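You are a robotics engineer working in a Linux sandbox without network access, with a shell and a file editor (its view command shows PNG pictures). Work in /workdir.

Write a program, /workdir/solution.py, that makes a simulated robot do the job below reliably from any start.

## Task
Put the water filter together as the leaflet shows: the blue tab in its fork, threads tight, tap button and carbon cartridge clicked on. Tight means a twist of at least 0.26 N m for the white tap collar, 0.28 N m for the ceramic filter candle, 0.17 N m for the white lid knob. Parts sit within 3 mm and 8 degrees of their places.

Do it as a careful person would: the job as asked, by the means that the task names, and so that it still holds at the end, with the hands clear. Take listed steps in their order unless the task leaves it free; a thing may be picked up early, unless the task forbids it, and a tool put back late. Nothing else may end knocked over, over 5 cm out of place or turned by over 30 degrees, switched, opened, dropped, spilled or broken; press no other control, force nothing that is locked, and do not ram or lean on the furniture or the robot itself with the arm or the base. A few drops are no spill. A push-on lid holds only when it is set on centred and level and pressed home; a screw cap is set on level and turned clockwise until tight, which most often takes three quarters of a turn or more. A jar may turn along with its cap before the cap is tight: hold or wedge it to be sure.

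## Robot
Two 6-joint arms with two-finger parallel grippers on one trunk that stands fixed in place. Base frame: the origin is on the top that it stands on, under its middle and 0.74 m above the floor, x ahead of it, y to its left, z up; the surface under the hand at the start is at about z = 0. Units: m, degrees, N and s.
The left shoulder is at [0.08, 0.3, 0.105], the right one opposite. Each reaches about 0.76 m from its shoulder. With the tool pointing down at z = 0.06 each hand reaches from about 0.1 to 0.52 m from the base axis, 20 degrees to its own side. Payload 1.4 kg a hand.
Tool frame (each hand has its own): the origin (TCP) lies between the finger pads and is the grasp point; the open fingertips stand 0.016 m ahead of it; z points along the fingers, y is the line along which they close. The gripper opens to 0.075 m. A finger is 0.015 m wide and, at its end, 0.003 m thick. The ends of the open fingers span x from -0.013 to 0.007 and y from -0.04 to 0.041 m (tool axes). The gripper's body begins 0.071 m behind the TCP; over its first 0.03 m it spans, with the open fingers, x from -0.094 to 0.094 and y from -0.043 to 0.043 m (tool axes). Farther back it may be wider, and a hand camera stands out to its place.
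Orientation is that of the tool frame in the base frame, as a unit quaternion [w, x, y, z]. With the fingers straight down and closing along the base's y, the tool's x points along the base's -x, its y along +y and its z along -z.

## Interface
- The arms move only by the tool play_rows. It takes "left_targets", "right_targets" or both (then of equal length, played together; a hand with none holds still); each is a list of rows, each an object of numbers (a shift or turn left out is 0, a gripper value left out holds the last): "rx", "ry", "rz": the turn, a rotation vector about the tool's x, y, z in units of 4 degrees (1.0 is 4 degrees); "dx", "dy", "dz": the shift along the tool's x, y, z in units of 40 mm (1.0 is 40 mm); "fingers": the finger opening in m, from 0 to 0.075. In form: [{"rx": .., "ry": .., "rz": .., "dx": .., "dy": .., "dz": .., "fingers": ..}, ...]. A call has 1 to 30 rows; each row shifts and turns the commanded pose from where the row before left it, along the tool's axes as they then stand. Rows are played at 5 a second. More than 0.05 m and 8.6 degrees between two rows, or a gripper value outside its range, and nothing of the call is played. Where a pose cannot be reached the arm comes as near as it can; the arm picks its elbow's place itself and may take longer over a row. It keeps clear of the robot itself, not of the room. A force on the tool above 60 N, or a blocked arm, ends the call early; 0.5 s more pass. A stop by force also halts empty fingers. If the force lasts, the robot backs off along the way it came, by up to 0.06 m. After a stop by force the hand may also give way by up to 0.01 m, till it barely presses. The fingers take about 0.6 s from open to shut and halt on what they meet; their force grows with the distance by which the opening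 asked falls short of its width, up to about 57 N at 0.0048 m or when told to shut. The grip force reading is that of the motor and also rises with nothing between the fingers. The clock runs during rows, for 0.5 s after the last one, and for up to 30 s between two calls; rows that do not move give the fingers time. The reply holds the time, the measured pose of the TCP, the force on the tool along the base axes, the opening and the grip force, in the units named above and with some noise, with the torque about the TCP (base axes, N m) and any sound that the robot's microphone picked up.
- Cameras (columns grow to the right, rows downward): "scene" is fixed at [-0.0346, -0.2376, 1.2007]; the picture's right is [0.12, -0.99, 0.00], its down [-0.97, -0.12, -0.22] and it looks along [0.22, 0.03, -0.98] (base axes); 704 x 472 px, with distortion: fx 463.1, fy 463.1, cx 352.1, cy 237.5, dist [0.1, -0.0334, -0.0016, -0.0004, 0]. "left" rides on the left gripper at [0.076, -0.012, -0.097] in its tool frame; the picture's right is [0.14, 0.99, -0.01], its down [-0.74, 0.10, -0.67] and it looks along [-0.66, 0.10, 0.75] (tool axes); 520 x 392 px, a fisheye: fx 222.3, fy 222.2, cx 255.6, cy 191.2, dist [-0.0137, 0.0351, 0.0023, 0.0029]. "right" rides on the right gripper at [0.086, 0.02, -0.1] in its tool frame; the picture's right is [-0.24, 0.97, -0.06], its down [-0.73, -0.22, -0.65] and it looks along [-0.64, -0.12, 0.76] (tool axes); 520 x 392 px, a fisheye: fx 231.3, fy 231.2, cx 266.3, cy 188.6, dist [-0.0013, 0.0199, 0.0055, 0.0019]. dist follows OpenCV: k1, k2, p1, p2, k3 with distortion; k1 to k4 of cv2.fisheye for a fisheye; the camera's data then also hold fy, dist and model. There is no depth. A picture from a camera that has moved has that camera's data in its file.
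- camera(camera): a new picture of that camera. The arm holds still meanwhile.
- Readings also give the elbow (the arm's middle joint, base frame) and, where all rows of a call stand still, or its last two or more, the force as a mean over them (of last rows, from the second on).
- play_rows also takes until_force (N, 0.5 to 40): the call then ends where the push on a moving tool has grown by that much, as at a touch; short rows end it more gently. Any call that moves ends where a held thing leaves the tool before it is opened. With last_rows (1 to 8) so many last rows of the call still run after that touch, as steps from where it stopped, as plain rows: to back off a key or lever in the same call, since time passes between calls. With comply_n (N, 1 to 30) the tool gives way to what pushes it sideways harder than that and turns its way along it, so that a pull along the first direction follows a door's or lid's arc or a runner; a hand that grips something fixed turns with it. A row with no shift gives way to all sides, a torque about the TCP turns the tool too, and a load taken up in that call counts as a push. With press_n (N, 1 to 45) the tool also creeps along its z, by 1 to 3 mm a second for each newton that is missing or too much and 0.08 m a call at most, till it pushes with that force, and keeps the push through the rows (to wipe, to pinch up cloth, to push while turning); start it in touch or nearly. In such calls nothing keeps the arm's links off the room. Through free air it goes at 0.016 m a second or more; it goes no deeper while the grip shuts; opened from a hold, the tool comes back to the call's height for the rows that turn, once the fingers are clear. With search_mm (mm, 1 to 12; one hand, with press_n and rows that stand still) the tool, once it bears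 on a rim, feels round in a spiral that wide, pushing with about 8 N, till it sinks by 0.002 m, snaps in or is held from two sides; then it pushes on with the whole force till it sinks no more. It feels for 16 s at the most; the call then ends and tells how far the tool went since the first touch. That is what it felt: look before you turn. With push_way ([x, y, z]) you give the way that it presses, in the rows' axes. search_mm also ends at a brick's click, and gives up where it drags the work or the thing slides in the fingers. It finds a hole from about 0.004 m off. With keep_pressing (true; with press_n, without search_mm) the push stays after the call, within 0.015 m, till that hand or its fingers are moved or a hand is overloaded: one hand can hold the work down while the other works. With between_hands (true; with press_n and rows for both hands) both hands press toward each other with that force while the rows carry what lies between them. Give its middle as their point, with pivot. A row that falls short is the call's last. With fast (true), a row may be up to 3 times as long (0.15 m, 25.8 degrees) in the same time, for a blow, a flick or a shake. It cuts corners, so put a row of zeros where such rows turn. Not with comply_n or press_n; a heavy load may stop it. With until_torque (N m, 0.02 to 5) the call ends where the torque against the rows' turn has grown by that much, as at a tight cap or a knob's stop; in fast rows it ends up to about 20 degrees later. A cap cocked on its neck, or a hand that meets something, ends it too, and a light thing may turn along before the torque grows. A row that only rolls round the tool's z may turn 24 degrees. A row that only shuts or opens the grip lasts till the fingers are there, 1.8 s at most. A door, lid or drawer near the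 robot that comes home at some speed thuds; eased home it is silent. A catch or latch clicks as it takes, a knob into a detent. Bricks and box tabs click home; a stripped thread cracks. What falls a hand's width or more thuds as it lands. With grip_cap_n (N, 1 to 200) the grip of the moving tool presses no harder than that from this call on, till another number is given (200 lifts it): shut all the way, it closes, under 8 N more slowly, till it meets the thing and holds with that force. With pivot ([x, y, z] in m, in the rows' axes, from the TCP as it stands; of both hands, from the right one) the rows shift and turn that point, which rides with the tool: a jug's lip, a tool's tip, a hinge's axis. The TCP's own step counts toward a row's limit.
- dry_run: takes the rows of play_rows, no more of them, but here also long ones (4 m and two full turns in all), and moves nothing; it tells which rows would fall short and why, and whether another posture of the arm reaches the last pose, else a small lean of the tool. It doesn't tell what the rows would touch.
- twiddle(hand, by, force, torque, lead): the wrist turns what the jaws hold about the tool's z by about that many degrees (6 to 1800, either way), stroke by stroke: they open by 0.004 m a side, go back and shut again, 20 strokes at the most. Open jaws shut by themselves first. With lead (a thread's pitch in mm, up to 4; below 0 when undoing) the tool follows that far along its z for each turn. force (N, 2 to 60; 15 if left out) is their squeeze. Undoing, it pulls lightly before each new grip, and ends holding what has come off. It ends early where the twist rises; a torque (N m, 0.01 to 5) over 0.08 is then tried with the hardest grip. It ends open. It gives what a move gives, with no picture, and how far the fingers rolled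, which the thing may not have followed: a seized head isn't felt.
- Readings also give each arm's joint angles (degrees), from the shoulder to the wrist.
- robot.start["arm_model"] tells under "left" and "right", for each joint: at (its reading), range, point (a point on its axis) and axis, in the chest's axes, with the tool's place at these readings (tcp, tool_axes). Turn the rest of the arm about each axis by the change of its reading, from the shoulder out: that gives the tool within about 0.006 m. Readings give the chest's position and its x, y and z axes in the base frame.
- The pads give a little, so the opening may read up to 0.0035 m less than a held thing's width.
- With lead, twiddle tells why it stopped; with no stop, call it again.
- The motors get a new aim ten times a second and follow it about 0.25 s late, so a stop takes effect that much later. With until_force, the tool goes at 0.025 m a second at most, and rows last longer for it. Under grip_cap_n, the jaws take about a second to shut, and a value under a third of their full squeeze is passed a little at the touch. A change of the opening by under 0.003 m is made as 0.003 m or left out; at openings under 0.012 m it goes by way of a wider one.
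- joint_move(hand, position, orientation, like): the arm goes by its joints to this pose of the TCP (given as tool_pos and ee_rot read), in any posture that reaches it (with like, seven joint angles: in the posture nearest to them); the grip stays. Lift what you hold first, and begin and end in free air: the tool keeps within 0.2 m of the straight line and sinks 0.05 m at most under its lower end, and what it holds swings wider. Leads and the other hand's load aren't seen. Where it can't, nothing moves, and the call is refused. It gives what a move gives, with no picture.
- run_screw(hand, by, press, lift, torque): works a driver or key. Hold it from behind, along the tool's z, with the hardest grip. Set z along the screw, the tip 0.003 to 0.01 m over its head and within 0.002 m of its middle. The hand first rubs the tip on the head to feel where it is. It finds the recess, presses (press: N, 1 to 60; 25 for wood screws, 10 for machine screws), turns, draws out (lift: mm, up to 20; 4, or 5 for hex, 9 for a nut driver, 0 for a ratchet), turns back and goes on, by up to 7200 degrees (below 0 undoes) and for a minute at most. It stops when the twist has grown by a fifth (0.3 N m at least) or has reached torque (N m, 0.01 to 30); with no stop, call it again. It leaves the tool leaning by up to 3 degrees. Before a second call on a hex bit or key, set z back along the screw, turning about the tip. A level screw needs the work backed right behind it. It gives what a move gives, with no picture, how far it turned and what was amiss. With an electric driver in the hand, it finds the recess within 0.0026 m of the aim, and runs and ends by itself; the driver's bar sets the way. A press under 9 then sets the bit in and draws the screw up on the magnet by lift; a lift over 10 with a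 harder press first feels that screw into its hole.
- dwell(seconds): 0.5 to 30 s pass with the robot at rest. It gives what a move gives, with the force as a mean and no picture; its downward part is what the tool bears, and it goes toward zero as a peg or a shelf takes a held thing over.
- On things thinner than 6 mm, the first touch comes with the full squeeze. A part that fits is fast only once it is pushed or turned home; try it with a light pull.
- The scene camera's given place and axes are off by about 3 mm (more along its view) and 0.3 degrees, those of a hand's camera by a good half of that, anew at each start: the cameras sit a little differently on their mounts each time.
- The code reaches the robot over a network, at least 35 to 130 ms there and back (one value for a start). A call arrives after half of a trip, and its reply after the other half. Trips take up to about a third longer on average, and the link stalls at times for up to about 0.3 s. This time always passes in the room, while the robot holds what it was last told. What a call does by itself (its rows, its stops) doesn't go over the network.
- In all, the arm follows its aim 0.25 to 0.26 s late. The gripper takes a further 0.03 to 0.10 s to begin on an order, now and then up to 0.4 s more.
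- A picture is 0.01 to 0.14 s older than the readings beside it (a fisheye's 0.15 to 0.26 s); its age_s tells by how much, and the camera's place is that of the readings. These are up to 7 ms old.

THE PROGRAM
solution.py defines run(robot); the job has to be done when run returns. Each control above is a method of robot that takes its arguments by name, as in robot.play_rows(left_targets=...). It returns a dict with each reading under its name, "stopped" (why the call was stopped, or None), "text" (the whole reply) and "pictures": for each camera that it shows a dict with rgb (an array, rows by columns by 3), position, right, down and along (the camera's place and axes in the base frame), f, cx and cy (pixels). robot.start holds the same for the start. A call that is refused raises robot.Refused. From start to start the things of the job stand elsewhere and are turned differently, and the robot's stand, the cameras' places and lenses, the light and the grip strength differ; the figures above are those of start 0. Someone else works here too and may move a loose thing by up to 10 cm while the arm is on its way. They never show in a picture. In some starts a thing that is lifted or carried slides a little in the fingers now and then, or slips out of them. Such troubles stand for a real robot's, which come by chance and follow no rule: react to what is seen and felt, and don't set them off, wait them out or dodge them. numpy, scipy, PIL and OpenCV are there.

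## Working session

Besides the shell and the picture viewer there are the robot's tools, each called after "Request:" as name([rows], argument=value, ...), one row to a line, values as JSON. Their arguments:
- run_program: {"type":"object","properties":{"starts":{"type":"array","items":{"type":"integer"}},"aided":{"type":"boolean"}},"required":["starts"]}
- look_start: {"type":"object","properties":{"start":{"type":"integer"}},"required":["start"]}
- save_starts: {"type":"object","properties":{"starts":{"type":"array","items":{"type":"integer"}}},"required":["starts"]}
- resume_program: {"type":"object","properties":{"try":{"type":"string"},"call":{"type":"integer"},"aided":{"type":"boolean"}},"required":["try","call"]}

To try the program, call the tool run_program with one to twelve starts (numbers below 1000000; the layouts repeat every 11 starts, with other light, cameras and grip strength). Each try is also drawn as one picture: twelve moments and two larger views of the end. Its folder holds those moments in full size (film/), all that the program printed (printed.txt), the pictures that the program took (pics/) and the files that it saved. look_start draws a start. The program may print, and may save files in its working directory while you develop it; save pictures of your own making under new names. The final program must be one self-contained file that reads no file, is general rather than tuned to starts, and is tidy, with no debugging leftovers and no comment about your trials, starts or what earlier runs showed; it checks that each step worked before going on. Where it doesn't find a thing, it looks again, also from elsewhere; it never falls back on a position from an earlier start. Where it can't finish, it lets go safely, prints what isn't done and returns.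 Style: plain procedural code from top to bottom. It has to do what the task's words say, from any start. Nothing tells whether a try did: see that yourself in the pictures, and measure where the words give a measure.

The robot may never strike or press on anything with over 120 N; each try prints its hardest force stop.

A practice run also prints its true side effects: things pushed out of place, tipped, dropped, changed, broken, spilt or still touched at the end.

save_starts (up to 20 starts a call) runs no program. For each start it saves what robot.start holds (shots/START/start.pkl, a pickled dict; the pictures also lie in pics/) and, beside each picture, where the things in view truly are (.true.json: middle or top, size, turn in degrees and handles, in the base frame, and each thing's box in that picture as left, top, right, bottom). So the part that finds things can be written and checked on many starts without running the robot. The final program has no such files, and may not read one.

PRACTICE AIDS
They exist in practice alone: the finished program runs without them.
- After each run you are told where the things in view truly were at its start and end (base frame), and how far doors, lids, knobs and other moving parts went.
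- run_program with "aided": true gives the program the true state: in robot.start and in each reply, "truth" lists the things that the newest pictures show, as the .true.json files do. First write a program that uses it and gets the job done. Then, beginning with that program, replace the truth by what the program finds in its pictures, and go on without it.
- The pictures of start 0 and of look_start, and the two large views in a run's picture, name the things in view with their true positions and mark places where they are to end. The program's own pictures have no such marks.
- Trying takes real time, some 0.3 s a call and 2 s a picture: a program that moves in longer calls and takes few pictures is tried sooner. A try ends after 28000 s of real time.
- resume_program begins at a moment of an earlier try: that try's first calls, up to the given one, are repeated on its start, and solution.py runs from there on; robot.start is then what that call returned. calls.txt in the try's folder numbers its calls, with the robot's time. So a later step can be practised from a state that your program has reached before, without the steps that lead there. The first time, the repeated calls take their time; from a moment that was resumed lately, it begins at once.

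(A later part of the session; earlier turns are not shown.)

```bash
cd /workdir && cat src/k_build.py
```

```text
# ---------------------------------------------------------------- building the filter

# the twist that is tight, the push while tightening, and the degrees after which the thread must have run out
TWISTS = {"collar": (0.26, 9, 1200), "candle": (0.28, 24, 1200), "knob": (0.17, 18, 1900)}
WIDE, CLICKING = ("deck", "tank", "lid"), ("button", "carbon")
CLICKS = (20, 28, 35, 42, 47.5)
# the opening of the fingers that push a part home, and the forces
PUSHES = {"button": (6, CLICKS), "carbon": (6, CLICKS), "seal": (22.6, (8, 11, 15, 20, 26)), "spindle": (0, (6,)),
          "mineral": (6, (10, 18, 28, 40)), "washer": (18, (7, 12)), "sleeve": (40, (6, 9))}


def seated(arm, seat):
    """The tool's pose with its load in the seat."""
    return cell.base.pose @ seat @ inv(arm.load.hold)


def load_offset(arm, seat, joints=None):
    """How the load stands off the seat: a shift and a turn in the seat's axes."""
    return offset_of(inv(cell.base.pose @ seat) @ true_tool(arm, joints) @ arm.load.hold)


def off_seat(view, seat):
    """How the load stands off the seat in this view."""
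    if not check_hold(view):
        raise Trouble(f"the {view.arm.load.kind} does not show in the fingers")
    return load_offset(view.arm, seat)


def align(arm, seat, height):
    """Brings the load to this height above the seat, by eye. A small part in a leaning hand slides ahead
    when it lands, so it is brought in a little short."""
    bottom = (true_tool(arm) @ arm.load.hold)[:3, 3]
    giving = true_tool(arm, arm.joints - strain(arm, arm.joints, bottom, -5 * UP)) @ arm.load.hold
    slide = (inv(cell.base.pose @ seat)[:3, :3] @ (giving[:3, 3] - bottom))[:2]
    seat = seat @ shift(*-0.3 * slide * max(1 - 6 / norm(slide), 0) * (arm.load.kind in TWISTS))
    for count, gain in enumerate((1, 1, 0.6, 0.5)):
        off = off_seat(see_base(arm), seat)
        if norm(off[3:5]) > 6 and merits(arm, seated(arm, seat)[None], (height, height + 9), arm.opening, obstacles()) == -np.inf:
            raise Trouble(f"the {arm.load.kind} has slid too far in the fingers")
        if count and norm(off[:2]) < 0.7 and norm(off[3:]) < 1 and (arm.load.kind != "deck" or abs(off[5]) < 0.3):
            break
        hop(arm, shift(z=height + 3 * (count == 0)) @ seated(arm, seat @ shift(*off[:2] * (1 - gain))))


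def goes_in(offs):
    """For offsets from a seat (x, y, turn): the chances that the part's rim, and that the deck's tab, go in."""
    return expit(5 - 4.5 * norm(offs[..., :2])), expit(5 - 4.5 * np.abs(offs[..., 1] + 1.7 * offs[..., 2]))


def felt_side(arm, seat, free_force, free_torque):
    """Toward which side a wide load is off, by where it bears on the rim: a vector in the seat's axes."""
    lever = (true_tool(arm) - true_tool(arm) @ arm.load.hold)[:3, 3]
    force = arm.force - free_force
    bears = np.cross(UP, 1000 * (arm.torque - free_torque) + np.cross(lever, force)) / max(force[2], 2)
    side = (inv(cell.base.pose @ seat)[:3, :3] @ bears)[:2] / max(norm(bears), 60)
    return side * (-1 if arm.load.kind == "tank" else 1)


def peck(arm, seat):
    """Sets the load down again and again, each time where it is likeliest to go in, till it does."""
    kind, spec = arm.load.kind, PARTS[arm.load.kind]
    counts, leeway = np.array([1, 1, kind == "deck"]), 4 if kind in TWISTS or kind in CLICKING else 7
    errors = cell.rng.standard_t(4, (2000, 3)) * (1.0, 1.0, 0.5) * counts  # that the eye may make
    belief = np.ones(len(errors))
    for _ in range(16):
        before, free = arm.joints, (arm.force, arm.torque)
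        if lower(arm, seated(arm, seat)) < 0.75 * spec.caught * cell.size and norm(load_offset(arm, seat)[:2]) < 0.7 * leeway:
            return
        side, view = felt_side(arm, seat, *free) * (kind in WIDE), snap(arm)
        locate(view, cell.base)
        off = off_seat(view, seat)
        if off[2] + norm(off[:2]) * (kind in TWISTS) < spec.caught and norm(off[:2]) < leeway:
            return
        if off[2] < min(spec.caught, spec.rim - spec.seat - 7):
            raise Trouble(f"the {kind} slid past its place")
        if askew(off):
            raise Trouble(f"the {kind} has turned in the fingers")
        place, rests = cell.base.pose @ seat, off[[0, 1, 5]] * counts
        landed = load_offset(arm, seat, before)[[0, 1, 5]] * counts
        offs = np.linspace(landed, rests, 7)[1:, None] + errors
        rim, tab = goes_in(offs)
        belief *= 1.15 - (rim * tab ** counts[2]).max(0)
        belief *= np.exp(2 * ((1 - rim[-1]) * (offs[-1, :, :2] @ side) / norm(offs[-1, :, :2]) + counts[2] * rim[-1] * side[0]))
        aims = -cell.rng.choice(errors, 300, p=belief / belief.sum())
        rim, tab = goes_in(aims[:, None] + errors)
        x, y, turn = aims[((rim * tab ** counts[2]) @ belief).argmax()] - (0.7 * landed + 0.3 * rests)
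        hop(arm, place @ shift(x, y, 7) @ spin("z", turn) @ inv(place) @ true_tool(arm))
    arm.shunned.append((arm.joints, 20, 10))
    raise Trouble(f"the {kind} does not go into its place")


def look_past(arm, tool):
    """Looks at the filter from both sides of this tool pose, at which the load hides it."""
    for aside in (tool @ shift(y=side) for side in (-85, 85)):
        if merits(arm, aside[None], (0,), arm.opening, obstacles()) > 8:
            travel(arm, aside)
            with suppress(Lost):
                see_base(arm)


def put_in(arm, seat):
    """Lowers the load into its place, as far as it goes with a light push."""
    spec = PARTS[arm.load.kind]
    height = (spec.rim - spec.seat) * cell.size + 4
    if arm.load.kind == "lid":
        look_past(arm, shift(z=height + 24) @ seated(arm, seat))
    travel(arm, shift(z=height + 9) @ seated(arm, seat))
    if arm.load.kind == "tank":  # it passes the candles with room to spare, and the deck shows only from lower down
        check_hold(snap(arm))
        settle(arm, shift(z=height + 9) @ seated(arm, seat), 2)
        height = 10
        if press(arm, 4, 30) < 65:
            raise Lost("the tank does not pass the candles")
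    align(arm, seat, height)
    if arm.load.kind != "seal":
        return peck(arm, seat)
    lower(arm, seated(arm, seat), 2)  # it is squashed in the fingers, so it is laid on top of the neck and let spring back
    play(arm, [row(fingers=opening) for opening in np.arange(arm.opening, 31 * cell.size, 3.1)[1:] for _ in range(2)])


def fingertips(seat):
    """A function that gives the tool's pose with its fingertips at a height above the seat."""
    return lambda turn, tilt, height=0: (cell.base.pose @ seat @ spin("z", turn) @ shift(z=height) @ grow(1 / cell.size)
                                         @ spin("y", -tilt) @ DOWN @ shift(-5.5, 0, -16))


def start_seal(seat):
    """Works the seal onto the top of the tap's neck. The tap's body is as wide as the seal, so fingers that shut
    on it bring the seal to the middle. Then they press it level with the neck's top."""
    tips, wide = fingertips(seat), PARTS["seal"].width * cell.size + 8
    arm, tilt, turn, stroke = best_hand(tips, (8, 14, 20, 28), (-6, 15, 36), wide, True)
    turns = turn - np.linspace(0, min(stroke, 100), 3)
    park(other(arm))
    travel(arm, tips(turn, tilt, 36), wide)
    if askew(seat_fit(see_base(arm), "seal", seat)):
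        return
    for turn in turns:
        move(arm, tips(turn, tilt, -6) @ shift(3), 8)
        play(arm, [row(fingers=0)] * 3 + [row(fingers=wide)] * 2, grip_cap_n=5)
    for turn in turns[::-2]:
        rise(arm, tips(turn, tilt, 34)[2, 3] - true_tool(arm)[2, 3])
        move(arm, tips(turn, tilt, 34))
        set_fingers(arm, 19 * cell.size, 3, grip_cap_n=200)
        if askew(seat_fit(see_base(arm), "seal", seat)):
            break
        hop(arm, tips(turn, tilt, 28))
        lower(arm, tips(turn, tilt, 16), 4)
    rise(arm, 20)


def push_home(kind, seat):
    """Pushes the part down with the fingertips, harder and harder; one that clicks on, till it clicks. Gives the arm."""
    opening, forces = PUSHES[kind]
    tips, start = fingertips(seat @ shift(z=SHAPES[kind][0]["high"][2])), PARTS[kind].caught + 4
    arm, tilt, turn, _ = best_hand(tips, (8, 14, 20, 28, 36, 44), (0, start + 12), opening + 3, False)
    park(other(arm))
    travel(arm, tips(turn, tilt, start + 12))
    if askew(seat_fit(see_base(arm), kind, seat)):
        return arm
    set_fingers(arm, opening * cell.size, 3, grip_cap_n=200)
    settle(arm, tips(turn, tilt, start), 0.4)
    inward = -apply(cell.base.pose, seat[:3, 3] * (1, 1, 0)) + cell.base.pose[:3, 3]
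    if lower(arm, tips(turn, tilt), 5) > 8 and kind == "seal":  # a fingertip rests on the neck
        play(arm, [row(fingers=arm.opening + 3.1)] * 12, press_n=4, push_way=push_way(arm))
        lower(arm, tips(turn, tilt), 5)
    for force in forces:
        bear(arm, apply(true_tool(arm), (5.5, 0, 16)), force, [0] * 5, inward / 650 - UP)
        if clicked() or kind not in CLICKING and true_tool(arm)[2, 3] < tips(turn, tilt, 1)[2, 3]:
            break
    rise(arm, HOVER)
    set_fingers(arm, 45, 2)
    return arm


def clicked():
    return "snap" in cell.heard or "click" in cell.heard


def twist(arm, kind, seat, degrees, firmly=False):
    """Turns the part in the fingers clockwise, by this much at most. Tells whether it is tight now.
    For the last bit, or all the way if firmly, the hand bears down hard, so that nothing turns along."""
    tight, hard_push, _ = TWISTS[kind]
    start, push = true_tool(arm), hard_push if firmly else 7
    centre = np.r_[apply(cell.base.pose, seat[:3, 3])[:2], apply(start, (0, 0, 8))[2]]
    bear(arm, centre, push, [0])
    if not bear(arm, centre, push, np.linspace(0, -degrees, int(degrees / 7.5) + 2)[1:], until_torque=0.55 * tight):
        return False
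    for count in range(20):
        felt = (arm.torque + np.cross(true_tool(arm)[:3, 3] - centre, arm.force) / 1000)[2]
        wanting = 1.4 * tight + 0.05 - felt
        if count and wanting < 0:
            return True
        if -offset_of(true_tool(arm) @ inv(start))[5] > degrees - 4 or count > 3 and felt < 0.6 * tight:
            break
        push = hard_push + 2 * np.clip(count - 2, 0, 3) * (kind != "collar")
        bear(arm, centre, float(push), [-np.clip(1 + 10 * wanting, 1.5, 3.5) * (count > 0)] * 3)
    return False


def wall_grasp(arm, around):
    """The arm's best pinch on the base's wall, well clear of the shape around: its turn, tilt and way; or None."""
    options = [(tilt, way) for tilt in PARTS["base's wall"].tilts for way in (0, 180)]
    tools = np.array([grasp_of("base's wall", cell.base.pose, TURNS, tilt, way) for tilt, way in options])
    merit = merits(arm, tools, (0, HOVER), 30, obstacles() + around)
    merit += 0.05 * norm(tools[..., :3, 3] - apply(cell.base.pose, (0, TAP_Y, 0)))
    i, j = np.unravel_index(merit.argmax(), merit.shape)
    return (TURNS[j], *options[i]) if merit.max() > 12 else None


def hold_base(arm, around):
    """The arm holds the base by its wall, so that it cannot swing round its tap."""
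    if not (pinch := wall_grasp(arm, around)):
        return park(arm)
    if not arm.calibrated:
        calibrate(arm)
    travel(arm, shift(z=HOVER) @ grasp_of("base's wall", cell.base.pose, *pinch), 30)
    see_base(arm)
    move(arm, shift(z=HOVER * 0.8) @ grasp_of("base's wall", cell.base.pose, *pinch))
    settle(arm, grasp_of("base's wall", cell.base.pose, *pinch), 1)
    grip(arm, "base's wall")


def screw(kind, seat):
    """Screws the part down, stroke by stroke, till it is tight. Gives the arm."""
    name = "candle's top" if kind == "candle" else kind
    width = PARTS[name].width * cell.size

    def grasp(turn, tilt, height=3):
        return grasp_of(name, cell.base.pose @ seat @ shift(z=height), turn, tilt)

    arm, tilt, turn, stroke = best_hand(grasp, PARTS[name].tilts, (0, 20), width + 14, True)
    if kind == "collar":
        postures = joints_for(arm, np.concatenate([grasp(turn - np.linspace(0, stroke, 4), tilt, lift) for lift in (3, HOVER)]))
        hold_base(other(arm), sum((arm_shape(arm, joints) for joints in postures), []))
    else:
        park(other(arm))
    travel(arm, grasp(turn, tilt, 30), width + 14)
    before, height = cell.base.pose, 5
    for done in np.arange(0, TWISTS[kind][2] + 900, stroke):
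        loosen(BASE, (1, 1, 1))
        off = seat_fit(see_base(arm), kind, seat)
        height = height if off is None else np.clip(off[2] - 2, 3, 12)
        dragged = -offset_of(inv(before) @ cell.base.pose)[5]
        if dragged > 40:
            break
        rows = rows_through(arm, joints_for(arm, line(true_tool(arm), grasp(turn, tilt, height), 8.0)))
        play(arm, rows + [row(), row(fingers=width - 8)], grip_cap_n=200)
        if not width - 5 < arm.opening < width + 4:
            raise Trouble(f"the fingers missed the {kind}")
        if twist(arm, kind, seat, stroke, dragged > 8 or done > TWISTS[kind][2]):
            for hand in (arm, other(arm)) if kind == "collar" else (arm,):
                let_go(hand)
            return arm
        rows, arm.strain = easing(arm) + [row(fingers=width + 14)], 0.0
        back = offset_of(grasp(turn, tilt) @ inv(true_tool(arm)))[5]
        turns = np.linspace(turn - back, turn, int(abs(back) / 14) + 2)[1:]
        play(arm, rows + rows_through(arm, joints_for(arm, grasp(turns, tilt, height + 1)), pace=1.8), fast=True)
    rise(arm, HOVER)
    raise Trouble(f"the {kind} does not get tight")


def present(view, kind, found, screen):
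    """Whether a fit on the filter is borne out: by its colour, or because the edges that the part would hide don't show."""
    if PARTS[kind].flat:
        return coloured(view, kind, found.pose, screen)
    edges = visible_edges(view, cell.built, cell.base.pose, screen)
    behind = hidden(placed(SHAPES[kind], found.pose), apply(cell.base.pose, edges[0]), view.pose[:3, 3])
    return found.score > agreement(view, [each[behind] for each in edges], cell.base.pose) + 0.08


def seat_fit(view, kind, seat):
    """How far the part sits off its seat, as a shift and a turn; None if it shows neither there nor stuck above it."""
    screen, best, most = screen_for(view, cell.base) + placed(cell.built, cell.base.pose), None, LEAST
    spread = np.array([1.0, 1.0, 3, 1.5, 1.5, 3 if kind == "deck" else 0.01] if kind in WIDE else [0.7, 0.7, 4, 3, 3, 0.01])
    guesses = [shift(z=height) for height in np.arange(0, PARTS[kind].caught + 3, 9)]
    guesses += [spin("z", turn) @ shift(4.5, 0, 13) @ spin("y", 48) @ spin("z", -turn) for turn in TURNS[::4] if kind == "seal"]
    for number, guess in enumerate(guesses):
        found = fit(view, SHAPES[kind], cell.base.pose @ seat @ guess, spread * (2, 2, 1, 3, 3, 1) ** np.sign(number), screen)
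        off = offset_of(inv(cell.base.pose @ seat) @ found.pose)
        merit = found.score - 0.08 * (number > 0) - 0.006 * found.values @ found.values
        if merit > most and off[2] > -6 and present(view, kind, found, screen):
            best, most = off, merit
    return best


def seat_check(arm, kind, seat):
    loosen(BASE, (1.5, 1.5, 1))
    view = snap(arm)
    locate(view, cell.base)
    return seat_fit(view, kind, seat)


def askew(off):
    return off is not None and norm(off[3:5]) > 28


def sits(off):
    """A part that is all the way down cannot lean much, whatever it seems to do."""
    return off is not None and abs(off[2]) < 2.4 and norm(off[3:5]) < (7 if off[2] > 0.5 else 11)


def inspect(kind, seat, arm=None):
    """Looks how the part sits: from where this arm is, and unless it sits well, from two other sides."""
    tips = fingertips(seat @ shift(z=SHAPES[kind][0]["high"][2] + PARTS[kind].caught + 14))
    show_on_filter(kind, seat)
    offs = [seat_check(arm, kind, seat)] if arm else []
    if not any(map(sits, offs)):
        with suppress(Trouble):
            arm, tilt, turn, stroke = best_hand(tips, (20, 32, 44, 56, 68), (0,), 45, True)
            park(other(arm))
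            for turn in (turn, turn - stroke):
                travel(arm, tips(turn, tilt), 45)
                offs.append(seat_check(arm, kind, seat))
    offs = [off for off in offs if off is not None]
    return np.median(offs, 0) if offs else None


def show_on_filter(kind=None, seat=None):
    """Gives the filter the shape of what is built, and of a part that rests on it still loose."""
    loose = placed(SHAPES[kind], seat @ shift(z=0 if cell.loose.fast else 3)) if kind else []
    cell.base.shape, cell.base.cover = cell.built + loose, loose * (kind in WIDE)
    cell.base.face = cell.built[cell.covered:] + loose * (kind in TWISTS)


def add_to_filter(kind, seat, off):
    """From now on the part belongs to the filter's shape. What comes on a wide part goes by where that part lies."""
    if kind in WIDE:
        play_in_seat = shift(*off[:2]) @ spin("z", off[5])
        cell.base.pose, cell.built = cell.base.pose @ play_in_seat, placed(cell.built, inv(play_in_seat))
    cell.covered = len(cell.built) if kind in ("deck", "lid") else cell.covered
    cell.built = cell.built + placed(SHAPES[kind], seat)
    cell.fitted, cell.loose = cell.fitted + [kind], None
    show_on_filter()


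def place(kind, seat):
    """Brings a part to its seat and lets go of it, after a first stroke if it is one to screw on. Gives the arm."""
    plan = fetch(kind, cell.base.pose @ seat)
    arm, cell.heard = plan.arm, ""
    loosen(BASE, (0.4, 0.4, 0.15))
    put_in(arm, seat @ spin("z", plan.put * (kind != "deck")))
    cell.things.remove(arm.load)
    cell.loose, arm.load = arm.load, None
    cell.loose.fast = twist(arm, kind, seat, plan.stroke) if kind in TWISTS else kind in CLICKING and clicked()
    show_on_filter(kind, seat)
    let_go(arm)
    return arm


def take_off(seat, off):
    """Takes a part that sits badly off the filter again."""
    thing = cell.loose
    thing.pose, thing.fast = cell.base.pose @ seat @ nudge([*off[:3], *off[3:] * 42 / max(norm(off[3:]), 42)]), False
    show_on_filter()
    plan = planner(thing, thing.pose, cell.base.pose @ seat, True)(thing.pose)
    if plan and thing.kind not in TWISTS:
        park(other(plan.arm))
        travel(plan.arm, shift(z=HOVER) @ grasp_of(thing.kind, thing.pose, plan.pick, plan.tilt, plan.way), open_width(thing.kind))
        take(thing, plan)
        cell.things.append(thing)
        cell.loose = None


def fasten(kind, seat, arm):
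    """Screws or clicks the part on, or pushes it down if it sticks, and checks that it sits in its place."""
    thing, clicks = cell.loose, kind in CLICKING
    for count in range(3):
        if kind in TWISTS and not thing.fast:
            arm, thing.fast = screw(kind, seat), True
        elif kind in PUSHES and not thing.fast and (count or clicks or kind == "seal"):
            if kind == "seal":
                start_seal(seat)
            arm, thing.fast = push_home(kind, seat), clicks and clicked()
        off = inspect(kind, seat, arm)
        if thing.fast and (clicks or off is None or off[2] < 4) or sits(off) and (not clicks or count == 2):
            return add_to_filter(kind, seat, off)
        if off is None:
            raise Lost(f"the {kind} does not show in its place")
        if kind not in PUSHES or askew(off):
            break
    take_off(seat, off)
    raise Trouble(f"the {kind} did not sit well")
```

```bash
cd /workdir && cat src/c_vision.py src/d_shapes.py; sed -n 1,75p src/i_plan.py
```

```text
# ---------------------------------------------------------------- pictures and edge fitting

def to_pixels(view, points):
    """Pixels of points that are given in the camera's axes."""
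    k = view.dist
    x, y, z = points[..., 0], points[..., 1], points[..., 2]
    if view.model == "fisheye":
        r = np.hypot(x, y) + 1e-12
        a = np.minimum(np.arctan2(r, z), 1.5)
        gain = a * (1 + a ** 2 * (k[0] + a ** 2 * (k[1] + a ** 2 * (k[2] + a ** 2 * k[3])))) / r
        u, v = x * gain, y * gain
    else:
        x, y = x / np.maximum(z, 1), y / np.maximum(z, 1)
        r2 = np.minimum(x * x + y * y, 2.0)
        gain = 1 + r2 * (k[0] + r2 * (k[1] + r2 * k[4]))
        u = x * gain + 2 * k[2] * x * y + k[3] * (r2 + 2 * x * x)
        v = y * gain + k[2] * (r2 + 2 * y * y) + 2 * k[3] * x * y
    return np.stack([view.f * u + view.cx, view.fy * v + view.cy], -1)


def packed(image):
    """The image in half the memory."""
    return np.int16(np.round(image.clip(-7.9, 7.9) * 4096))


def unpacked(image):
    return image / np.float32(4096) if image.dtype == np.int16 else image


def sample(image, pixels):
    flat = pixels.reshape(-1, pixels.shape[-2], 2).astype(np.float32, copy=False)
    return unpacked(cv2.remap(image, flat, None, cv2.INTER_LINEAR)).reshape(pixels.shape[:-1] + image.shape[2:])


def camera_pose(picture):
    pose = shift(*np.array(picture["position"]) * 1000)
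    axes = np.array([picture["right"], picture["down"], picture["along"]]).T
    pose[:3, :3] = Rotation.from_matrix(axes).as_matrix()
    return pose


def gradients(image):
    """The edges' power at each pixel, and that power as a vector at twice their angle."""
    smooth = cv2.GaussianBlur(image, (0, 0), 1.0)
    gx, gy = (cv2.Sobel(smooth, -1, *order, scale=0.125) for order in ((1, 0), (0, 1)))
    xx, yy, xy = (cv2.transform(a * b, np.ones((1, image.shape[2]))) for a, b in ((gx, gx), (gy, gy), (gx, gy)))
    return xx + yy, np.stack([xx - yy, 2 * xy], -1)


def edge_field(image, valid, noise):
    power, doubled = gradients(image)
    return (doubled * (valid / (power + (3 * noise) ** 2))[..., None]).astype(np.float32)


def prepare(picture):
    """A view: the picture with its camera's pose, its valid area and its edge directions."""
    view = SimpleNamespace(**{key: picture[key] for key in ("f", "fy", "cx", "cy", "dist", "model")})
    view.pose, view.arm = camera_pose(picture), None
    rgb = picture["rgb"].astype(np.float32)
    view.valid = np.ones(rgb.shape[:2], np.uint8)
    if view.model == "fisheye":
        v, u = np.indices(view.valid.shape)
        radius = np.hypot(u - view.cx, v - view.cy)
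        lit = cv2.blur(rgb.max(2), (3, 3)) > 25
        view.valid = (radius < np.percentile(radius[lit], 99.9) - 5).astype(np.uint8)
    view.valid[:3] = view.valid[-3:] = view.valid[:, :3] = view.valid[:, -3:] = 0
    view.rgb = rgb / np.percentile(rgb[view.valid > 0], 85, axis=0).astype(np.float32)
    grey = view.rgb.mean(2, keepdims=True)
    view.image = np.concatenate([grey, view.rgb - grey], 2)
    view.noise = max(float(np.sqrt(np.percentile(gradients(view.image)[0][view.valid > 0], 35))), 0.002)
    view.field = edge_field(view.image, view.valid, view.noise)
    return view


def visible_edges(view, shape, pose, screen):
    """The shape's edges that are hidden neither by itself nor by the screen."""
    points, ways, weights = outline(shape, apply(inv(pose), view.pose[:3, 3]), 3.5 / view.f)
    seen = ~hidden(placed(shape, pose) + screen, apply(pose, points), view.pose[:3, 3])
    return points[seen], ways[seen], weights[seen]


def project(view, pose, points, ways):
    """Pixels of these edge points and the edges' normals there."""
    frame = inv(view.pose) @ pose
    pixels = to_pixels(view, apply(frame, points))
    along = to_pixels(view, apply(frame, points + ways * 0.1)) - pixels
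    along /= norm(along)[:, None] + 1e-12
    return pixels, np.stack([-along[:, 1], along[:, 0]], 1)


def edge_scores(field, pixels, normals, weights):
    """How well edges at these pixels (last axis but one) agree with the picture: 0 by chance, 1 at best."""
    doubled = np.stack([normals[:, 0] ** 2 - normals[:, 1] ** 2, 2 * normals[:, 0] * normals[:, 1]], 1)
    found = sample(field, pixels).reshape(pixels.shape[:-2] + (-1,))
    return found @ (doubled * weights[:, None]).ravel() / (weights.sum() + 1e-9)


def agreement(view, edges, pose):
    """How well those of the edges that lie in the picture agree with it."""
    if not len(edges[0]):
        return 0.0
    pixels, normals = project(view, pose, *edges[:2])
    return float(edge_scores(view.field, pixels[None], normals, edges[2] * sample(view.valid, pixels[None])[0])[0])


def edge_offsets(view, pixels, normals, reach):
    """For each point, how far along its normal the picture's edge lies, and how clear that edge is."""
    across = np.arange(-reach - 1.5, reach + 1.51, 0.25)
    along = np.stack([normals[:, 1], -normals[:, 0]], 1)
    strip = sum(sample(view.image, (pixels + along * t)[:, None] + normals[:, None] * across[:, None])
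                for t in (-1.5, -0.5, 0.5, 1.5)) / 4
    slope = norm(ndimage.gaussian_filter1d(strip, 2.4, axis=1, order=1, mode="nearest")) * 4
    clear = slope ** 2 / (slope ** 2 + (4 * view.noise) ** 2)
    peak = (slope >= np.roll(slope, 1, 1)) & (slope > np.roll(slope, -1, 1)) & (np.abs(across) <= reach)
    merit = peak * np.sqrt(slope) * clear * np.exp(-0.5 * (across / (0.6 * reach)) ** 2)
    rows, best = np.arange(len(pixels)), np.clip(merit.argmax(1), 1, len(across) - 2)
    low, mid, high = slope[rows, best - 1], slope[rows, best], slope[rows, best + 1]
    offsets = across[best] + 0.125 * np.clip((high - low) / (2 * mid - low - high + 1e-12), -1, 1)
    return offsets, clear[rows, best] * peak[rows, best] * (sample(view.valid, pixels[None])[0] > 0)


def pixel_slopes(view, pose, spread, values, points):
    frame = inv(view.pose) @ pose
    return slopes_of(lambda v: to_pixels(view, apply(frame @ nudge(spread @ v), points)), values)


def refine(view, edges, pose, spread, values, reaches):
    """Draws the edges onto the picture's edges, starting from these values."""
    points, ways, weights = edges
    for reach in reaches:
        pixels, normals = project(view, pose @ nudge(spread @ values), points, ways)
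        offsets, clear = edge_offsets(view, pixels, normals, reach)
        slopes = np.einsum("ni,nik->nk", normals, pixel_slopes(view, pose, spread, values, points))
        step = np.zeros(len(values))
        for width in (1.0, 0.5, 0.3, 0.3):
            trust = clear * weights / (1 + ((offsets - slopes @ step) / (width * reach)) ** 2) ** 2
            trust *= 3 / (1 + trust.sum() / 60)
            information = slopes.T @ (slopes * trust[:, None]) + np.eye(len(values))
            step = np.linalg.solve(information, slopes.T @ (trust * offsets) - values)
        values = values + step
    found = pose @ nudge(spread @ values)
    return SimpleNamespace(pose=found, values=values, doubt=inv(information), score=agreement(view, edges, found))


def match(view, edges, pose, spread):
    """The best fit of the edges near pose. spread turns values of 0 +- 1 into offsets in the pose's axes."""
    points, ways, weights = edges
    count = spread.shape[1]
    pixels, normals = project(view, pose, points, ways)
    some = np.flatnonzero(sample(view.valid, pixels[None])[0] > 0) if len(points) else []
    if len(some) < 12:
        return SimpleNamespace(pose=pose, values=np.zeros(count), doubt=np.eye(count), score=0.0)
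    some = some[::len(some) // 200 + 1]
    rng = np.random.default_rng(0)
    slopes = pixel_slopes(view, pose, spread, np.zeros(count), points[some]).reshape(-1, count)
    metric = np.linalg.cholesky(slopes.T @ slopes / len(some) + 1e-6 * np.eye(count))
    guesses = rng.normal(size=(int(np.clip(25 * (metric ** 2).sum(), 300, 8000)), count)) * 1.3
    for blur, keep in ((2.5, 60), (2.0, 40), (1.2, 25), (0.5, 5)):
        moved = pixels[some] + (guesses @ slopes.T).reshape(len(guesses), -1, 2)
        field = cv2.GaussianBlur(view.field, (0, 0), blur)
        merit = edge_scores(field, moved, normals[some], weights[some]) - 0.003 * (guesses ** 2).sum(1)
        guesses, best = guesses[np.argsort(-merit)], []
        while len(guesses) and len(best) < keep:
            best.append(guesses[0])
            guesses = guesses[norm((guesses - guesses[0]) @ metric) > max(blur, 1.5)]
        scatter = np.linalg.cholesky(inv(2 * np.eye(count) + metric @ metric.T * (1.2 / blur) ** 2))
        guesses = np.concatenate([best, np.repeat(best, 40, 0) + rng.normal(size=(len(best) * 40, count)) @ scatter.T])
    fits = [refine(view, edges, pose, spread, values, (4, 3, 2.5, 2, 1.5)) for values in best]
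    return max(fits, key=lambda found: found.score - 0.004 * found.values @ found.values)


def fit(view, shape, pose, spread, screen):
    """Fits the shape to the view; once more with fresh edges if it lay far from pose."""
    spread = np.diag(spread) if np.ndim(spread) == 1 else spread
    found = match(view, visible_edges(view, shape, pose, screen), pose, spread)
    edges = visible_edges(view, shape, found.pose, screen)
    if found.score > 0.1 and len(edges[0]) > 12:
        found = refine(view, edges, pose, spread, found.values, (3, 2, 1.5, 1.5))
    return found


# ---------------------------------------------------------------- the parts and the gripper

TAP_Y = -124.1
STUDS = [(45.1 * np.cos(a), 45.1 * np.sin(a)) for a in np.radians([60, 180, 300])]
TAP = [lathe([(5.4, 88.5, 1), (10.4, 88.5, 1), (10.4, 71.8, 0.5), (14.8, 71.8, 1), (14.8, 38.1, 1), (4.5, 38.1, 0),
              (4.5, 22, 0.5), (0, 22, 0), (0, 50, 0), (5.4, 50, 0)], 0, TAP_Y)]
SHAPES = {
    "base": [lathe([(0, 44.5, 0), (28.1, 44.5, 0.5), (28.1, 51.1, 1), (32.4, 51.1, 0.5), (32.4, 44.5, 1), (84.5, 44.5, 0),
                    (88.5, 0, 1), (0, 0, 0)]),
             lathe([(82, 119.6, 0), (83.8, 119.6, 0), (83.8, 44.5, 0), (82, 44.5, 0)], clear=True),
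             box((-9, 9), (-111, -83), (44, 62), 0), box((83.4, 103), (-16.4, 16.4), (102.3, 117.1)),
             box((89.6, 103), (11.8, 16.4), (117.1, 127)), box((89.6, 103), (-16.4, -11.8), (117.1, 127))] + TAP,
    "spindle": [lathe([(0, 60.2, 0), (3.6, 60.2, 1), (4.8, 58.6, 0.5), (4.8, 38, 0.5), (9.3, 38, 1), (9.3, 35.5, 0.5),
                       (4.8, 35.5, 0), (4.8, 1, 1), (0, 0, 0)])],
    "seal": [lathe([(10.8, 4.6, 1), (14.9, 4.6, 1), (14.9, 0, 1), (10.8, 0, 1)])],
    "collar": [lathe([(5.2, 20.3, 1), (15.8, 20.3, 1), (15.8, 0, 1), (10.8, 0, 0), (10.8, 16, 0), (5.2, 16, 0)])],
    "button": [lathe([(0, 18, 0), (7, 17, 0), (13.4, 14.6, 1), (13.4, 0, 1), (5, 0, 1), (5, 9, 0), (0, 9, 0)])],
    "mineral": [lathe([(0, 39.3, 0), (11, 39.3, 0), (12.4, 38, 1), (12.4, 30.6, 0.5), (27.3, 30.6, 1), (27.3, 26.2, 1),
                       (27.3, 4.9, 1), (27.3, 0, 1), (0, 0, 0)])],
    "carbon": [lathe([(0, 29.2, 0), (25.4, 29.2, 0.3), (27.1, 8.7, 1), (27.1, 0, 1), (0, 0, 0)])],
    "deck": [lathe([(0, 44.1, 0), (8.5, 44.1, 1), (8.5, 19.8, 1), (77.8, 19.8, 0), (79.9, 17.7, 0.7), (79.9, 12.6, 0.3),
                    (87, 12.4, 0.3), (87, 7.2, 1), (80, 7.2, 0), (80, 0, 0), (0, 0, 0)]),
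             box((86, 110.8), (-10.3, 10.3), (8.2, 11.8))] + [post(x, y, 5, 38.1, 19.8) for x, y in STUDS],
    "washer": [lathe([(5.9, 4.5, 1), (16.8, 4.5, 1), (16.8, 0, 1), (5.9, 0, 1)])],
    "candle": [lathe([(0, 92.8, 0), (12.7, 92.8, 0), (14.2, 91.3, 1), (14.2, 78.2, 1), (18.8, 71.6, 0), (18.8, 15.7, 1),
                      (18.9, 0, 1), (5.3, 0, 1), (5.3, 14, 0), (0, 14, 0)])],
    "sleeve": [lathe([(20.2, 69, 1), (22.9, 69, 1), (22.9, 62.3, 1), (22.9, 6, 1), (22.9, 0, 1), (20.2, 0, 0)])],
    "tank": [lathe([(81.7, 116, 0), (83.8, 116, 0), (83.8, 0, 0), (81.7, 0, 0)], clear=True)],
    "lid": [lathe([(0, 46.8, 0), (2, 46.8, 1), (3, 45.8, 0), (3, 35.3, 1), (11.4, 35.3, 1), (11.4, 20.5, 1),
                   (87, 12.2, 1), (87, 7, 1), (80, 7, 0), (80, 0, 0), (0, 0, 0)])],
    "knob": [lathe([(0, 28.7, 0), (12.8, 28.7, 0.3), (17, 25.4, 1), (17, 17.5, 0.5), (14.3, 15.3, 0.5), (11.5, 15.3, 0),
                    (11.5, 0, 1), (3.3, 0, 1), (3.3, 12, 0), (0, 12, 0)])],
}
# The angles by which a loose part may lean when at rest; the first is the usual one.
LEANS = {"spindle": (0, 82.6), "candle": (90, 0), "sleeve": (0, 90), "knob": (0, 73, 90, 180),
         "collar": (0, 90, 180), "button": (0, 90, 180), "mineral": (0, 90), "carbon": (0, 90), "seal": (0, 90), "washer": (0, 90)}
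FINGER_RIDGE = np.array([(-45.5, 1.7, -31.2), (-4.9, -0.5, 13.2), (6.5, 0.0, 15.4), (7.0, 2.2, 14.8),
                         (7.0, 7.15, -12.4), (7.0, 21.2, -46.0)])


def resting(kind, place, turn, angle):
    """The pose of a part that rests on the place, turned and leaning by these angles."""
    body = SHAPES[kind][0]
    leaning = spin("y", angle) @ shift(z=-body["high"][2] / 2)
    return shift(*place) @ spin("z", turn) @ grow(cell.size) @ shift(z=-apply(leaning, body["points"])[:, 2].min()) @ leaning


def place_of(kind, pose):
    """The place on which a part with this pose rests."""
    body = SHAPES[kind][0]
    return np.r_[apply(pose, body["high"] * UP / 2)[:2], apply(pose, body["points"])[:, 2].min()]


def turned_round(kind, pose):
    place = place_of(kind, pose)
    return shift(*place) @ spin("z", 180) @ shift(*-place) @ pose


def gripper_shape(opening):
    tip = [(-7, 0.3, 16.5), (8, 0.3, 16.5), (-7, 3, 16.5), (8, 3, 16.5),
           (-31, 0.3, -12), (8, 0.3, -12), (-31, 8.5, -12), (8, 8.5, -12)]
    root = tip[4:] + [(-58, 0.5, -38), (-95, 1, -50), (-95, 25, -50), (8, 25, -50),
                      (-95, 1, -72), (8, 1, -72), (-95, 25, -72), (8, 25, -72)]
    fingers = [hull([(x, side * (y + opening / 2), z) for x, y, z in corners], 0)
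               for side in (1, -1) for corners in (tip, root)]
    return fingers + [box((-96, 13), (-52, 52), (-97, -62), 0), box((-76, -12), (-33, 33), (-200, -97), 0)]


def gripper_balls(opening, camera):
    """Balls (x, y, z, radius) that outline the hand."""
    balls = []
    for z in (15, 10, 4, -3, -11, -20, -29, -39, -50, -62):
        back, thick = np.interp(z, (-50, -39, 0, 15), (-94, -53, -18, -5)), np.interp(z, (-50, -12, 15), (25, 7, 3))
        for x in np.linspace(back, 7, int((7 - back) / (6 - z / 7)) + 2):
            balls += [(x, side * (opening / 2 + y), z, 0) for side in (1, -1) for y in (0, thick)[x not in (back, 7):]]
    balls += [(x, y, -80, 19) for x in (-79, -54, -29, -4) for y in (-35, -12, 12, 35)]
    balls += [(-44, 0, z, 33) for z in (-115, -140, -165)]
    return np.array(balls + [(x, camera[1], -105, 10) for x in (15, 35, 55)] + [(*camera + (7, 0, -8), 24)])


def finger_edges(opening):
    points, ways = [], []
    for side in (1, -1):
        ridge = (FINGER_RIDGE + (0, opening / 2, 0)) * (1, side, 1)
        for a, b in zip(ridge, ridge[1:]):
            count = int(norm(b - a) / 3 + 0.6)
            points += [a + (b - a) * (k + 0.5) / count for k in range(count)]
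            ways += [(b - a) / norm(b - a)] * count
    return np.array(points), np.array(ways), np.ones(len(points))


# ---------------------------------------------------------------- choosing an arm and a grasp

def part(seat, rim, caught, height, depth, width, tilts, squeeze, aside=0.0):
    """seat: its height in the filter; rim: the height that it has to clear on its way down; caught: it has gone
    in when it is this near its seat. The fingers pinch it at this height, depth beyond the tool's point, where it
    has this width, with this squeeze, so far aside of its axis; tilts: the hand's least, best and greatest tilt."""
    return SimpleNamespace(seat=seat, rim=rim, caught=caught, height=height, depth=depth, width=width, squeeze=squeeze,
                           tilts=np.arange(tilts[0], tilts[2] + 1.0, 4), tilt=tilts[1], aside=aside, flat=height < 5)


PARTS = {
    "seal": part(71.5, 88.7, 17, 4.3, 13, 29.8, (4, 20, 40), 8),
    "spindle": part(53.2, 88.7, 28, 52, 10.5, 9.6, (0, 20, 52), 25),
    "collar": part(77.8, 113.4, 16.3, 11, 10, 31.6, (0, 20, 40), 40),
    "button": part(104, 113.4, 7, 8, 10, 26.8, (0, 20, 40), 40),
    "mineral": part(46.5, 54.7, 6.4, 24, 9, 54.6, (-8, 10, 32), 40),
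    "carbon": part(76.6, 85.8, 11.5, 18, 7, 53.6, (-8, 10, 32), 40),
    "deck": part(112.9, 127.5, 2.5, 33, 6, 16.8, (12, 30, 60), 57),
    "washer": part(132.2, 152, 11, 4.3, 13, 33.6, (8, 25, 44), 7),
    "candle": part(138, 154.2, 13, 55, 4, 37.4, (58, 64, 86), 40),
    "candle's top": part(138, 231, 0, 90, 8, 28.4, (20, 45, 68), 57),
    "sleeve": part(131.3, 231, 70, 55, 6, 45.8, (32, 45, 68), 8),
    "base's wall": part(0, 119.6, 0, 110, 7, 1.8, (8, 40, 76), 30, 82.9),
    "tank": part(125.2, 231, 2.7, 107, 7, 2.1, (36, 55, 72), 57, 82.3),
    "lid": part(234.7, 241.6, 2.7, 29, 10, 23, (24, 40, 60), 57),
    "knob": part(269.8, 281.2, 11, 21, 8, 34.6, (28, 45, 60), 40),
}
TURNS = np.arange(-180.0, 180.0, 10.0)
ROLLS = np.array([0.0, -12, 12, -24, 24])  # the turns of a grasp round a part that lies
HOVER = 36.0  # the hand looks at a thing from this far above its grasp


def grasp_of(kind, pose, turn, tilt, way=0):
    """The tool pose for this grasp; a stack of them for an array of turns.
    way: how the hand is turned against a part that does not stand; 180 takes the other side of a wall."""
    spec = PARTS[kind]
    height = spec.height + np.clip(tilt - 48, 0, 7) * (kind in ("deck", "lid"))  # keeps the camera off the table
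    pinch = pose @ shift(z=height) @ spin("z", turn) @ spin("x", 0 if spec.aside else way)
    pinch = pinch @ shift(y=-spec.aside if way else spec.aside) @ grow(1 / size_of(pose))
    toward_corner = -2 if kind == "spindle" else 0.35 * spec.depth * np.clip(tilt / (45 if spec.flat else 15), -1, 1)
    hand = pinch @ spin("y", -tilt) @ DOWN @ shift(-toward_corner, 0, -spec.depth)
    hand[..., :3, 3] -= lies(pose) * np.abs(turn)[..., None] * (16 - spec.depth) / 38 * hand[..., :3, 2]
    return hand


def open_width(kind, way=0):
    return min(PARTS[kind].width * cell.size + (30 if way % 180 else 16), 75.0)


def merits(arm, tools, lifts, opening, around, place=None):
    """How good each tool pose is, reached from so far above; -inf where it does not do.
    From up there, the hand's camera should see the place."""
    joints = np.array([joints_for(arm, shift(z=lift) @ tools) for lift in lifts])
    margin = np.minimum(joint_margin(joints).min(0), off_foot(arm, tools) / 3 + 4)
    able, gap = margin > 2, np.full(margin.shape, ROOM)
    around = around + placed(ELBOW_ROOM, links(other(arm), joints_of(other(arm), parked(other(arm))))[0])
    for level in joints:
        if able.any():
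            gap[able] = np.minimum(gap[able], clearance(arm, level[able], opening, around))
            able &= gap > 1.5
    merit = np.minimum(gap, 12) + 0.6 * np.minimum(margin, 14) - 0.025 * norm(joints[0, ..., 4:] - (90, 0))
    for posture, within, cost in arm.shunned:
        merit -= np.where(np.abs(joints - posture).max(-1).min(0) < within, cost, 0)
    if place is not None and able.any():
        cameras = (tools[able] @ arm.mount)[:, :3, 3] + lifts[-1] * UP
        merit[able] -= 8 * sum(hidden(around, cameras, place + corner, 999) for corner in circle(10, 8, 3))
    return np.where(able, merit, -np.inf)


def stroke_merits(merit):
    """For each turn (last axis), how good the clockwise stroke that begins there is, and how far it can go."""
    following = np.minimum.accumulate([np.roll(merit, k, -1) for k in range(13)])
    worth = np.moveaxis(np.minimum(following, 3 * following - 26), 0, -1)[..., 3:] + 1.2 * np.arange(3, 13) - 12
```

```bash
cd /workdir && sed -n 76,260p src/i_plan.py; sed -n '/^def hidden/,/^def /p' src/b_bodies.py
```

```text
    return worth.max(-1), 10.0 * (worth.argmax(-1) + 3)


def grasps(thing, pose, lifts, tilts, ways, turns):
    """The merits of the grasps of the thing at this pose, by arm, way, tilt and turn."""
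    around, place, found = obstacles(thing), place_of(thing.kind, pose), []
    place = place if place[2] < cell.errors[TABLE] + 30 and thing.kind in LEANS else None
    for way in ways:
        tools, opening = np.array([grasp_of(thing.kind, pose, turns, tilt, way) for tilt in tilts]), open_width(thing.kind, way)
        found.append([merits(arm, tools, lifts, opening, around, place) - 5 * bool(way % 180) for arm in cell.arms])
    return np.swapaxes(found, 0, 1) - 0.03 * turns ** 2 * lies(pose)


def choices(kind, pose, seated=False):
    """The tilts, ways and turns with which a part may be picked up; fewer if it is to be seated with that grasp."""
    spec, stands = PARTS[kind], lean(pose) < 45
    if stands:
        return spec.tilts if seated else np.r_[-40.0:48:4, 48:65:2], (0, 180) if spec.aside else (0,), TURNS
    if seated:
        return np.arange(max(spec.tilts[0], 46), 87, 4), (0,), ROLLS
    if lies(pose):
        return np.r_[40.0:58:3, 58:125:6, 128:141:3], (0, 180, 24, -24, 156, 204), ROLLS
    return np.r_[-44.0:-24:3, 10, 25:47:3], (180,), TURNS


def pick_lifts(kind, pose):
    """The heights above its grasp at which the hand has to be clear; the fingertips may touch what the part rests on."""
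    return 6 * (place_of(kind, pose)[2] > cell.errors[TABLE] + 6), HOVER


def planner(thing, pick, put, seated):
    """A function that gives the best plan to carry the thing with one grasp from the pose pick to the pose put.
    With seated, put is the thing's seat and the function takes another pose like pick; else one like put."""
    spec, (tilts, ways, pick_turns) = PARTS[thing.kind], choices(thing.kind, pick, seated)
    put_turns, ways = (ROLLS[:1], ways) if lies(put) else (TURNS, ways[:2])
    top = (spec.rim - spec.seat) * cell.size + 14
    lifts = (top, top + 10) if thing.kind == "seal" else (3, top / 2, top)  # the seal is let go on top of the neck
    at_known = (grasps(thing, put, lifts, tilts, ways, put_turns) if seated
                else grasps(thing, pick, pick_lifts(thing.kind, pick), tilts, ways, pick_turns))
    at_known, strokes = stroke_merits(at_known) if seated and thing.kind in TWISTS else (at_known, None)
    able = at_known > -np.inf
    some = np.ix_((0, 1), able.any((0, 2, 3)), able.any((0, 1, 3)))
    ways, tilts, at_known = np.array(ways)[some[1].ravel()], tilts[some[2].ravel()], at_known[some]

    def plan(pose):
        at_pose = grasps(thing, pose, pick_lifts(thing.kind, pose), tilts, ways, pick_turns if seated else put_turns)
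        picks, puts = (at_pose, at_known) if seated else (at_known, at_pose)
        picks, puts = picks[..., :, None], puts[..., None, :]
        merit = np.minimum(picks, puts) + 0.2 * picks + 0.5 * puts - 0.12 * np.abs(tilts - spec.tilt)[:, None, None].clip(0, 40)
        if thing.kind == "deck":
            merit = np.where(np.eye(len(TURNS), dtype=bool), merit, -np.inf)
        arm, way, tilt, i, j = np.unravel_index(merit.argmax(), merit.shape)
        if merit.max() > -np.inf:
            return SimpleNamespace(arm=cell.arms[arm], way=ways[way], tilt=tilts[tilt], pick=pick_turns[i], put=put_turns[j],
                                   stroke=strokes is not None and strokes[some][arm, way, tilt, j], merit=merit.max())

    return plan if able.any() else lambda pose: None


def free_places(thing, angle=None, away_from=()):
    """Poses on the bare table where the thing could be set down, leaning by the angle or as it does now:
    between the arms, or away from these things."""
    if angle is None:
        angle = min(LEANS.get(thing.kind, (0,)), key=lambda angle: abs(angle - lean(thing.pose)))
    radius, _, height = thing.shape[0]["high"]
    radius = (np.hypot(radius, height / 2) if angle % 180 else 100 if thing.kind == "deck" else radius) * cell.size
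    bare = cv2.distanceTransform(np.uint8(cell.bare), cv2.DIST_L2, 5)[::10, ::10] * PITCH
    places = MAP[::10, ::10] + cell.errors[TABLE] * UP
    others = [it for it in cell.things if it is not thing]
    gaps = [norm(places[..., :2] - footprint(it)[0]) - footprint(it)[1] - 30 * (lies(it.pose) or it is cell.base) for it in others]
    room = np.min([bare] + gaps + [distances(STAND, places + 20 * UP, 200.0)], 0) - radius
    reach = np.max([norm(places - arm.foot[:3, 3]) for arm in cell.arms], 0)
    reach = -np.min([norm(places - it.pose[:3, 3]) for it in away_from], 0).clip(0, 400) if away_from else reach
    able = (room > 14) & (places[..., 0] > 120) & (distances(cell.table_top, places) < -radius / 2)
    merit = np.where(able, np.minimum(room, 60) - 0.3 * reach, -np.inf)
    while merit.max() > -np.inf:
        place = places[np.unravel_index(merit.argmax(), merit.shape)]
        merit[norm(places - place) < 55] = -np.inf
        for turn in range(0, 360, 45) if angle % 180 or thing.kind == "deck" else (0,):
            yield resting(thing.kind, place, turn, angle)


def stopovers(thing, goal, angle):
    """Ways to the goal by a place where the thing is set down, leaning by the angle or as it does now:
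    each its merit, the thing, the first plan and that place. For a part on its head, the first plan is enough."""
    best = -np.inf
    for count, pose in enumerate(free_places(thing, angle)):
        if not count:
            from_here, to_goal = planner(thing, thing.pose, pose, False), planner(thing, pose, goal, True)
        first = from_here(pose)
        second = first and (to_goal(pose) or lean(thing.pose) > 135 and SimpleNamespace(merit=0))
        if second:
            merit = 0.6 * min(first.merit, second.merit) + 0.2 * (first.merit + second.merit) - 8
            best = max(best, merit)
            yield merit, thing, first, pose
        if count > 200 or best + count / 6 > 20:
            break


def clearing(thing):
    """The move of a neighbour that is in the way of the hand: that neighbour, the plan and its new place; or None."""
    def ease():
        return max(grasps(thing, thing.pose, pick_lifts(thing.kind, thing.pose), *choices(thing.kind, thing.pose)).max(), 0)

    hindered, others = ease(), [it for it in cell.things if it is not thing and it is not cell.base and not it.stopovers]
    for neighbour in sorted(others, key=lambda it: norm(footprint(it)[0] - footprint(thing)[0]) - footprint(it)[1])[:4]:
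        cell.things.remove(neighbour)
        helps = ease() > hindered + 4
        cell.things.append(neighbour)
        from_here = helps and planner(neighbour, neighbour.pose, neighbour.pose, False)
        for pose in free_places(neighbour, None, (thing, cell.base)) if helps else ():
            if (plan := from_here(pose)) and plan.merit > 20:
                return neighbour, plan, pose


def next_carry(kind, goal):
    """The best next move to get a part of this kind to the goal: a thing, and the plan and the stopover if there are any.
    Parts that are hard to get at are fetched out first, while the filter is still low."""
    ways = []
    for thing in [thing for thing in cell.things if thing.kind == kind]:
        if lies(thing.pose) and PARTS[kind].flat:
            continue
        plan = lean(thing.pose) < 135 and planner(thing, thing.pose, goal, True)(thing.pose)
        options = [(plan.merit, thing, plan, None)] if plan else []
        if thing.stopovers < 4 and not (plan and plan.merit > 15):
            stand_up = lies(thing.pose) and kind not in ("spindle", "candle")
            options += stopovers(thing, goal, 104) if lean(thing.pose) > 135 else stopovers(thing, goal, 0) if stand_up else []
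            options += [] if options and lean(thing.pose) > 135 else stopovers(thing, goal, None)
        if all(way[2].merit < 8 for way in options) and (way := clearing(thing)):
            return way
        ways += sorted(options, key=lambda way: way[0])[-1:]
    if not ways:
        return thing, None, None
    return max(ways, key=lambda way: way[0] + 100 * (way[3] is not None and way[2].merit < 18))[1:]


def best_drag(thing):
    """The best way to drag a small part into the open with shut fingers on its top: the arm, the tool's pose
    against the part's place, and the shift; or None."""
    around, points, place = obstacles(thing), apply(thing.pose, skin(thing.shape)), place_of(thing.kind, thing.pose)
    hands = np.concatenate([tool_at((points[:, 2].max() - place[2] - 3) * UP, TURNS[::2], tilt) @ spin("z", roll) @ shift(-4, 0, -16)
                            for tilt in (5, 20, 35, 50, 65) for roll in (0, -45, 45, -90, 90)])

    def room(way):
        across = 0.5 * abs(way @ thing.pose[:3, 2]) * PARTS[thing.kind].flat  # a ring on its edge is tipped over
        nearer = -0.1 * max(norm(place + way - arm.foot[:3, 3]) for arm in cell.arms)
        return sum(distances(around, points + share * way).min() for share in (0.15, 0.3, 0.5, 1)) + across + nearer

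    found = []
    for way in sorted(circle(55, 0, 24), key=room)[-9:]:
        for arm in cell.arms:
            merit = np.min([merits(arm, shift(*place + share * way) @ hands, (2, 20), 0, around) for share in (0, 0.5, 1)], 0)
            merit += 0.15 * room(way) - 8 * hands[:, 2, 2]
            found.append((merit.max(), arm, hands[merit.argmax()], way))
    merit, *best = max(found, key=lambda each: each[0])
    return best if merit > -np.inf and thing.shape[0]["high"][0] < 60 else None


def best_hand(tools, tilts, lifts, opening, strokes):
    """The best arm, tilt and turn for work at the tool poses tools(turn, tilt), and how far it can turn from there."""
    found, around = [], obstacles(cell.base) + placed(cell.built, cell.base.pose)
    for arm in cell.arms:
        near = norm(true_tool(arm)[:3, 3] - tools(0, tilts[0])[:3, 3]) < 120
        merit = merits(arm, np.array([tools(TURNS, tilt) for tilt in tilts]), lifts, opening, around)
        merit, stroke = stroke_merits(merit) if strokes else (merit, np.zeros(merit.shape))
        merit += 5 * near - 0.1 * np.abs(np.array(tilts) - 20)[:, None]
        i, j = np.unravel_index(merit.argmax(), merit.shape)
        found.append((merit[i, j], arm, tilts[i], TURNS[j], stroke[i, j]))
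    best = max(found, key=lambda each: each[0])
    if best[0] == -np.inf:
        raise Trouble("no hand gets there")
    return best[1:]


def seat_of(kind, stud=0):
    """Where a part belongs, in the base's axes."""
    if kind in ("seal", "spindle", "collar", "button"):
        return shift(0, TAP_Y, PARTS[kind].seat)
    if kind in ("washer", "candle", "sleeve"):
        return shift(*cell.studs[stud], PARTS[kind].seat)
    return shift(z=PARTS[kind].seat)
def hidden(screen, points, eye, length=330):
    """Which points the screen, a shape, hides from eye."""
    length = min(norm(points - eye).max(initial=0) - 25, length)
    steps = np.r_[0.7, 1.3, np.arange(2.0, 30.0, 1.4), np.arange(30.0, length, 3.0)]
    rays = (eye - points) / norm(eye - points)[:, None]
    along = points[:, None] + rays[:, None] * steps[:, None]
    return (distances([body for body in screen if not body["clear"]], along, 0.0) < -0.15).any(1)
```

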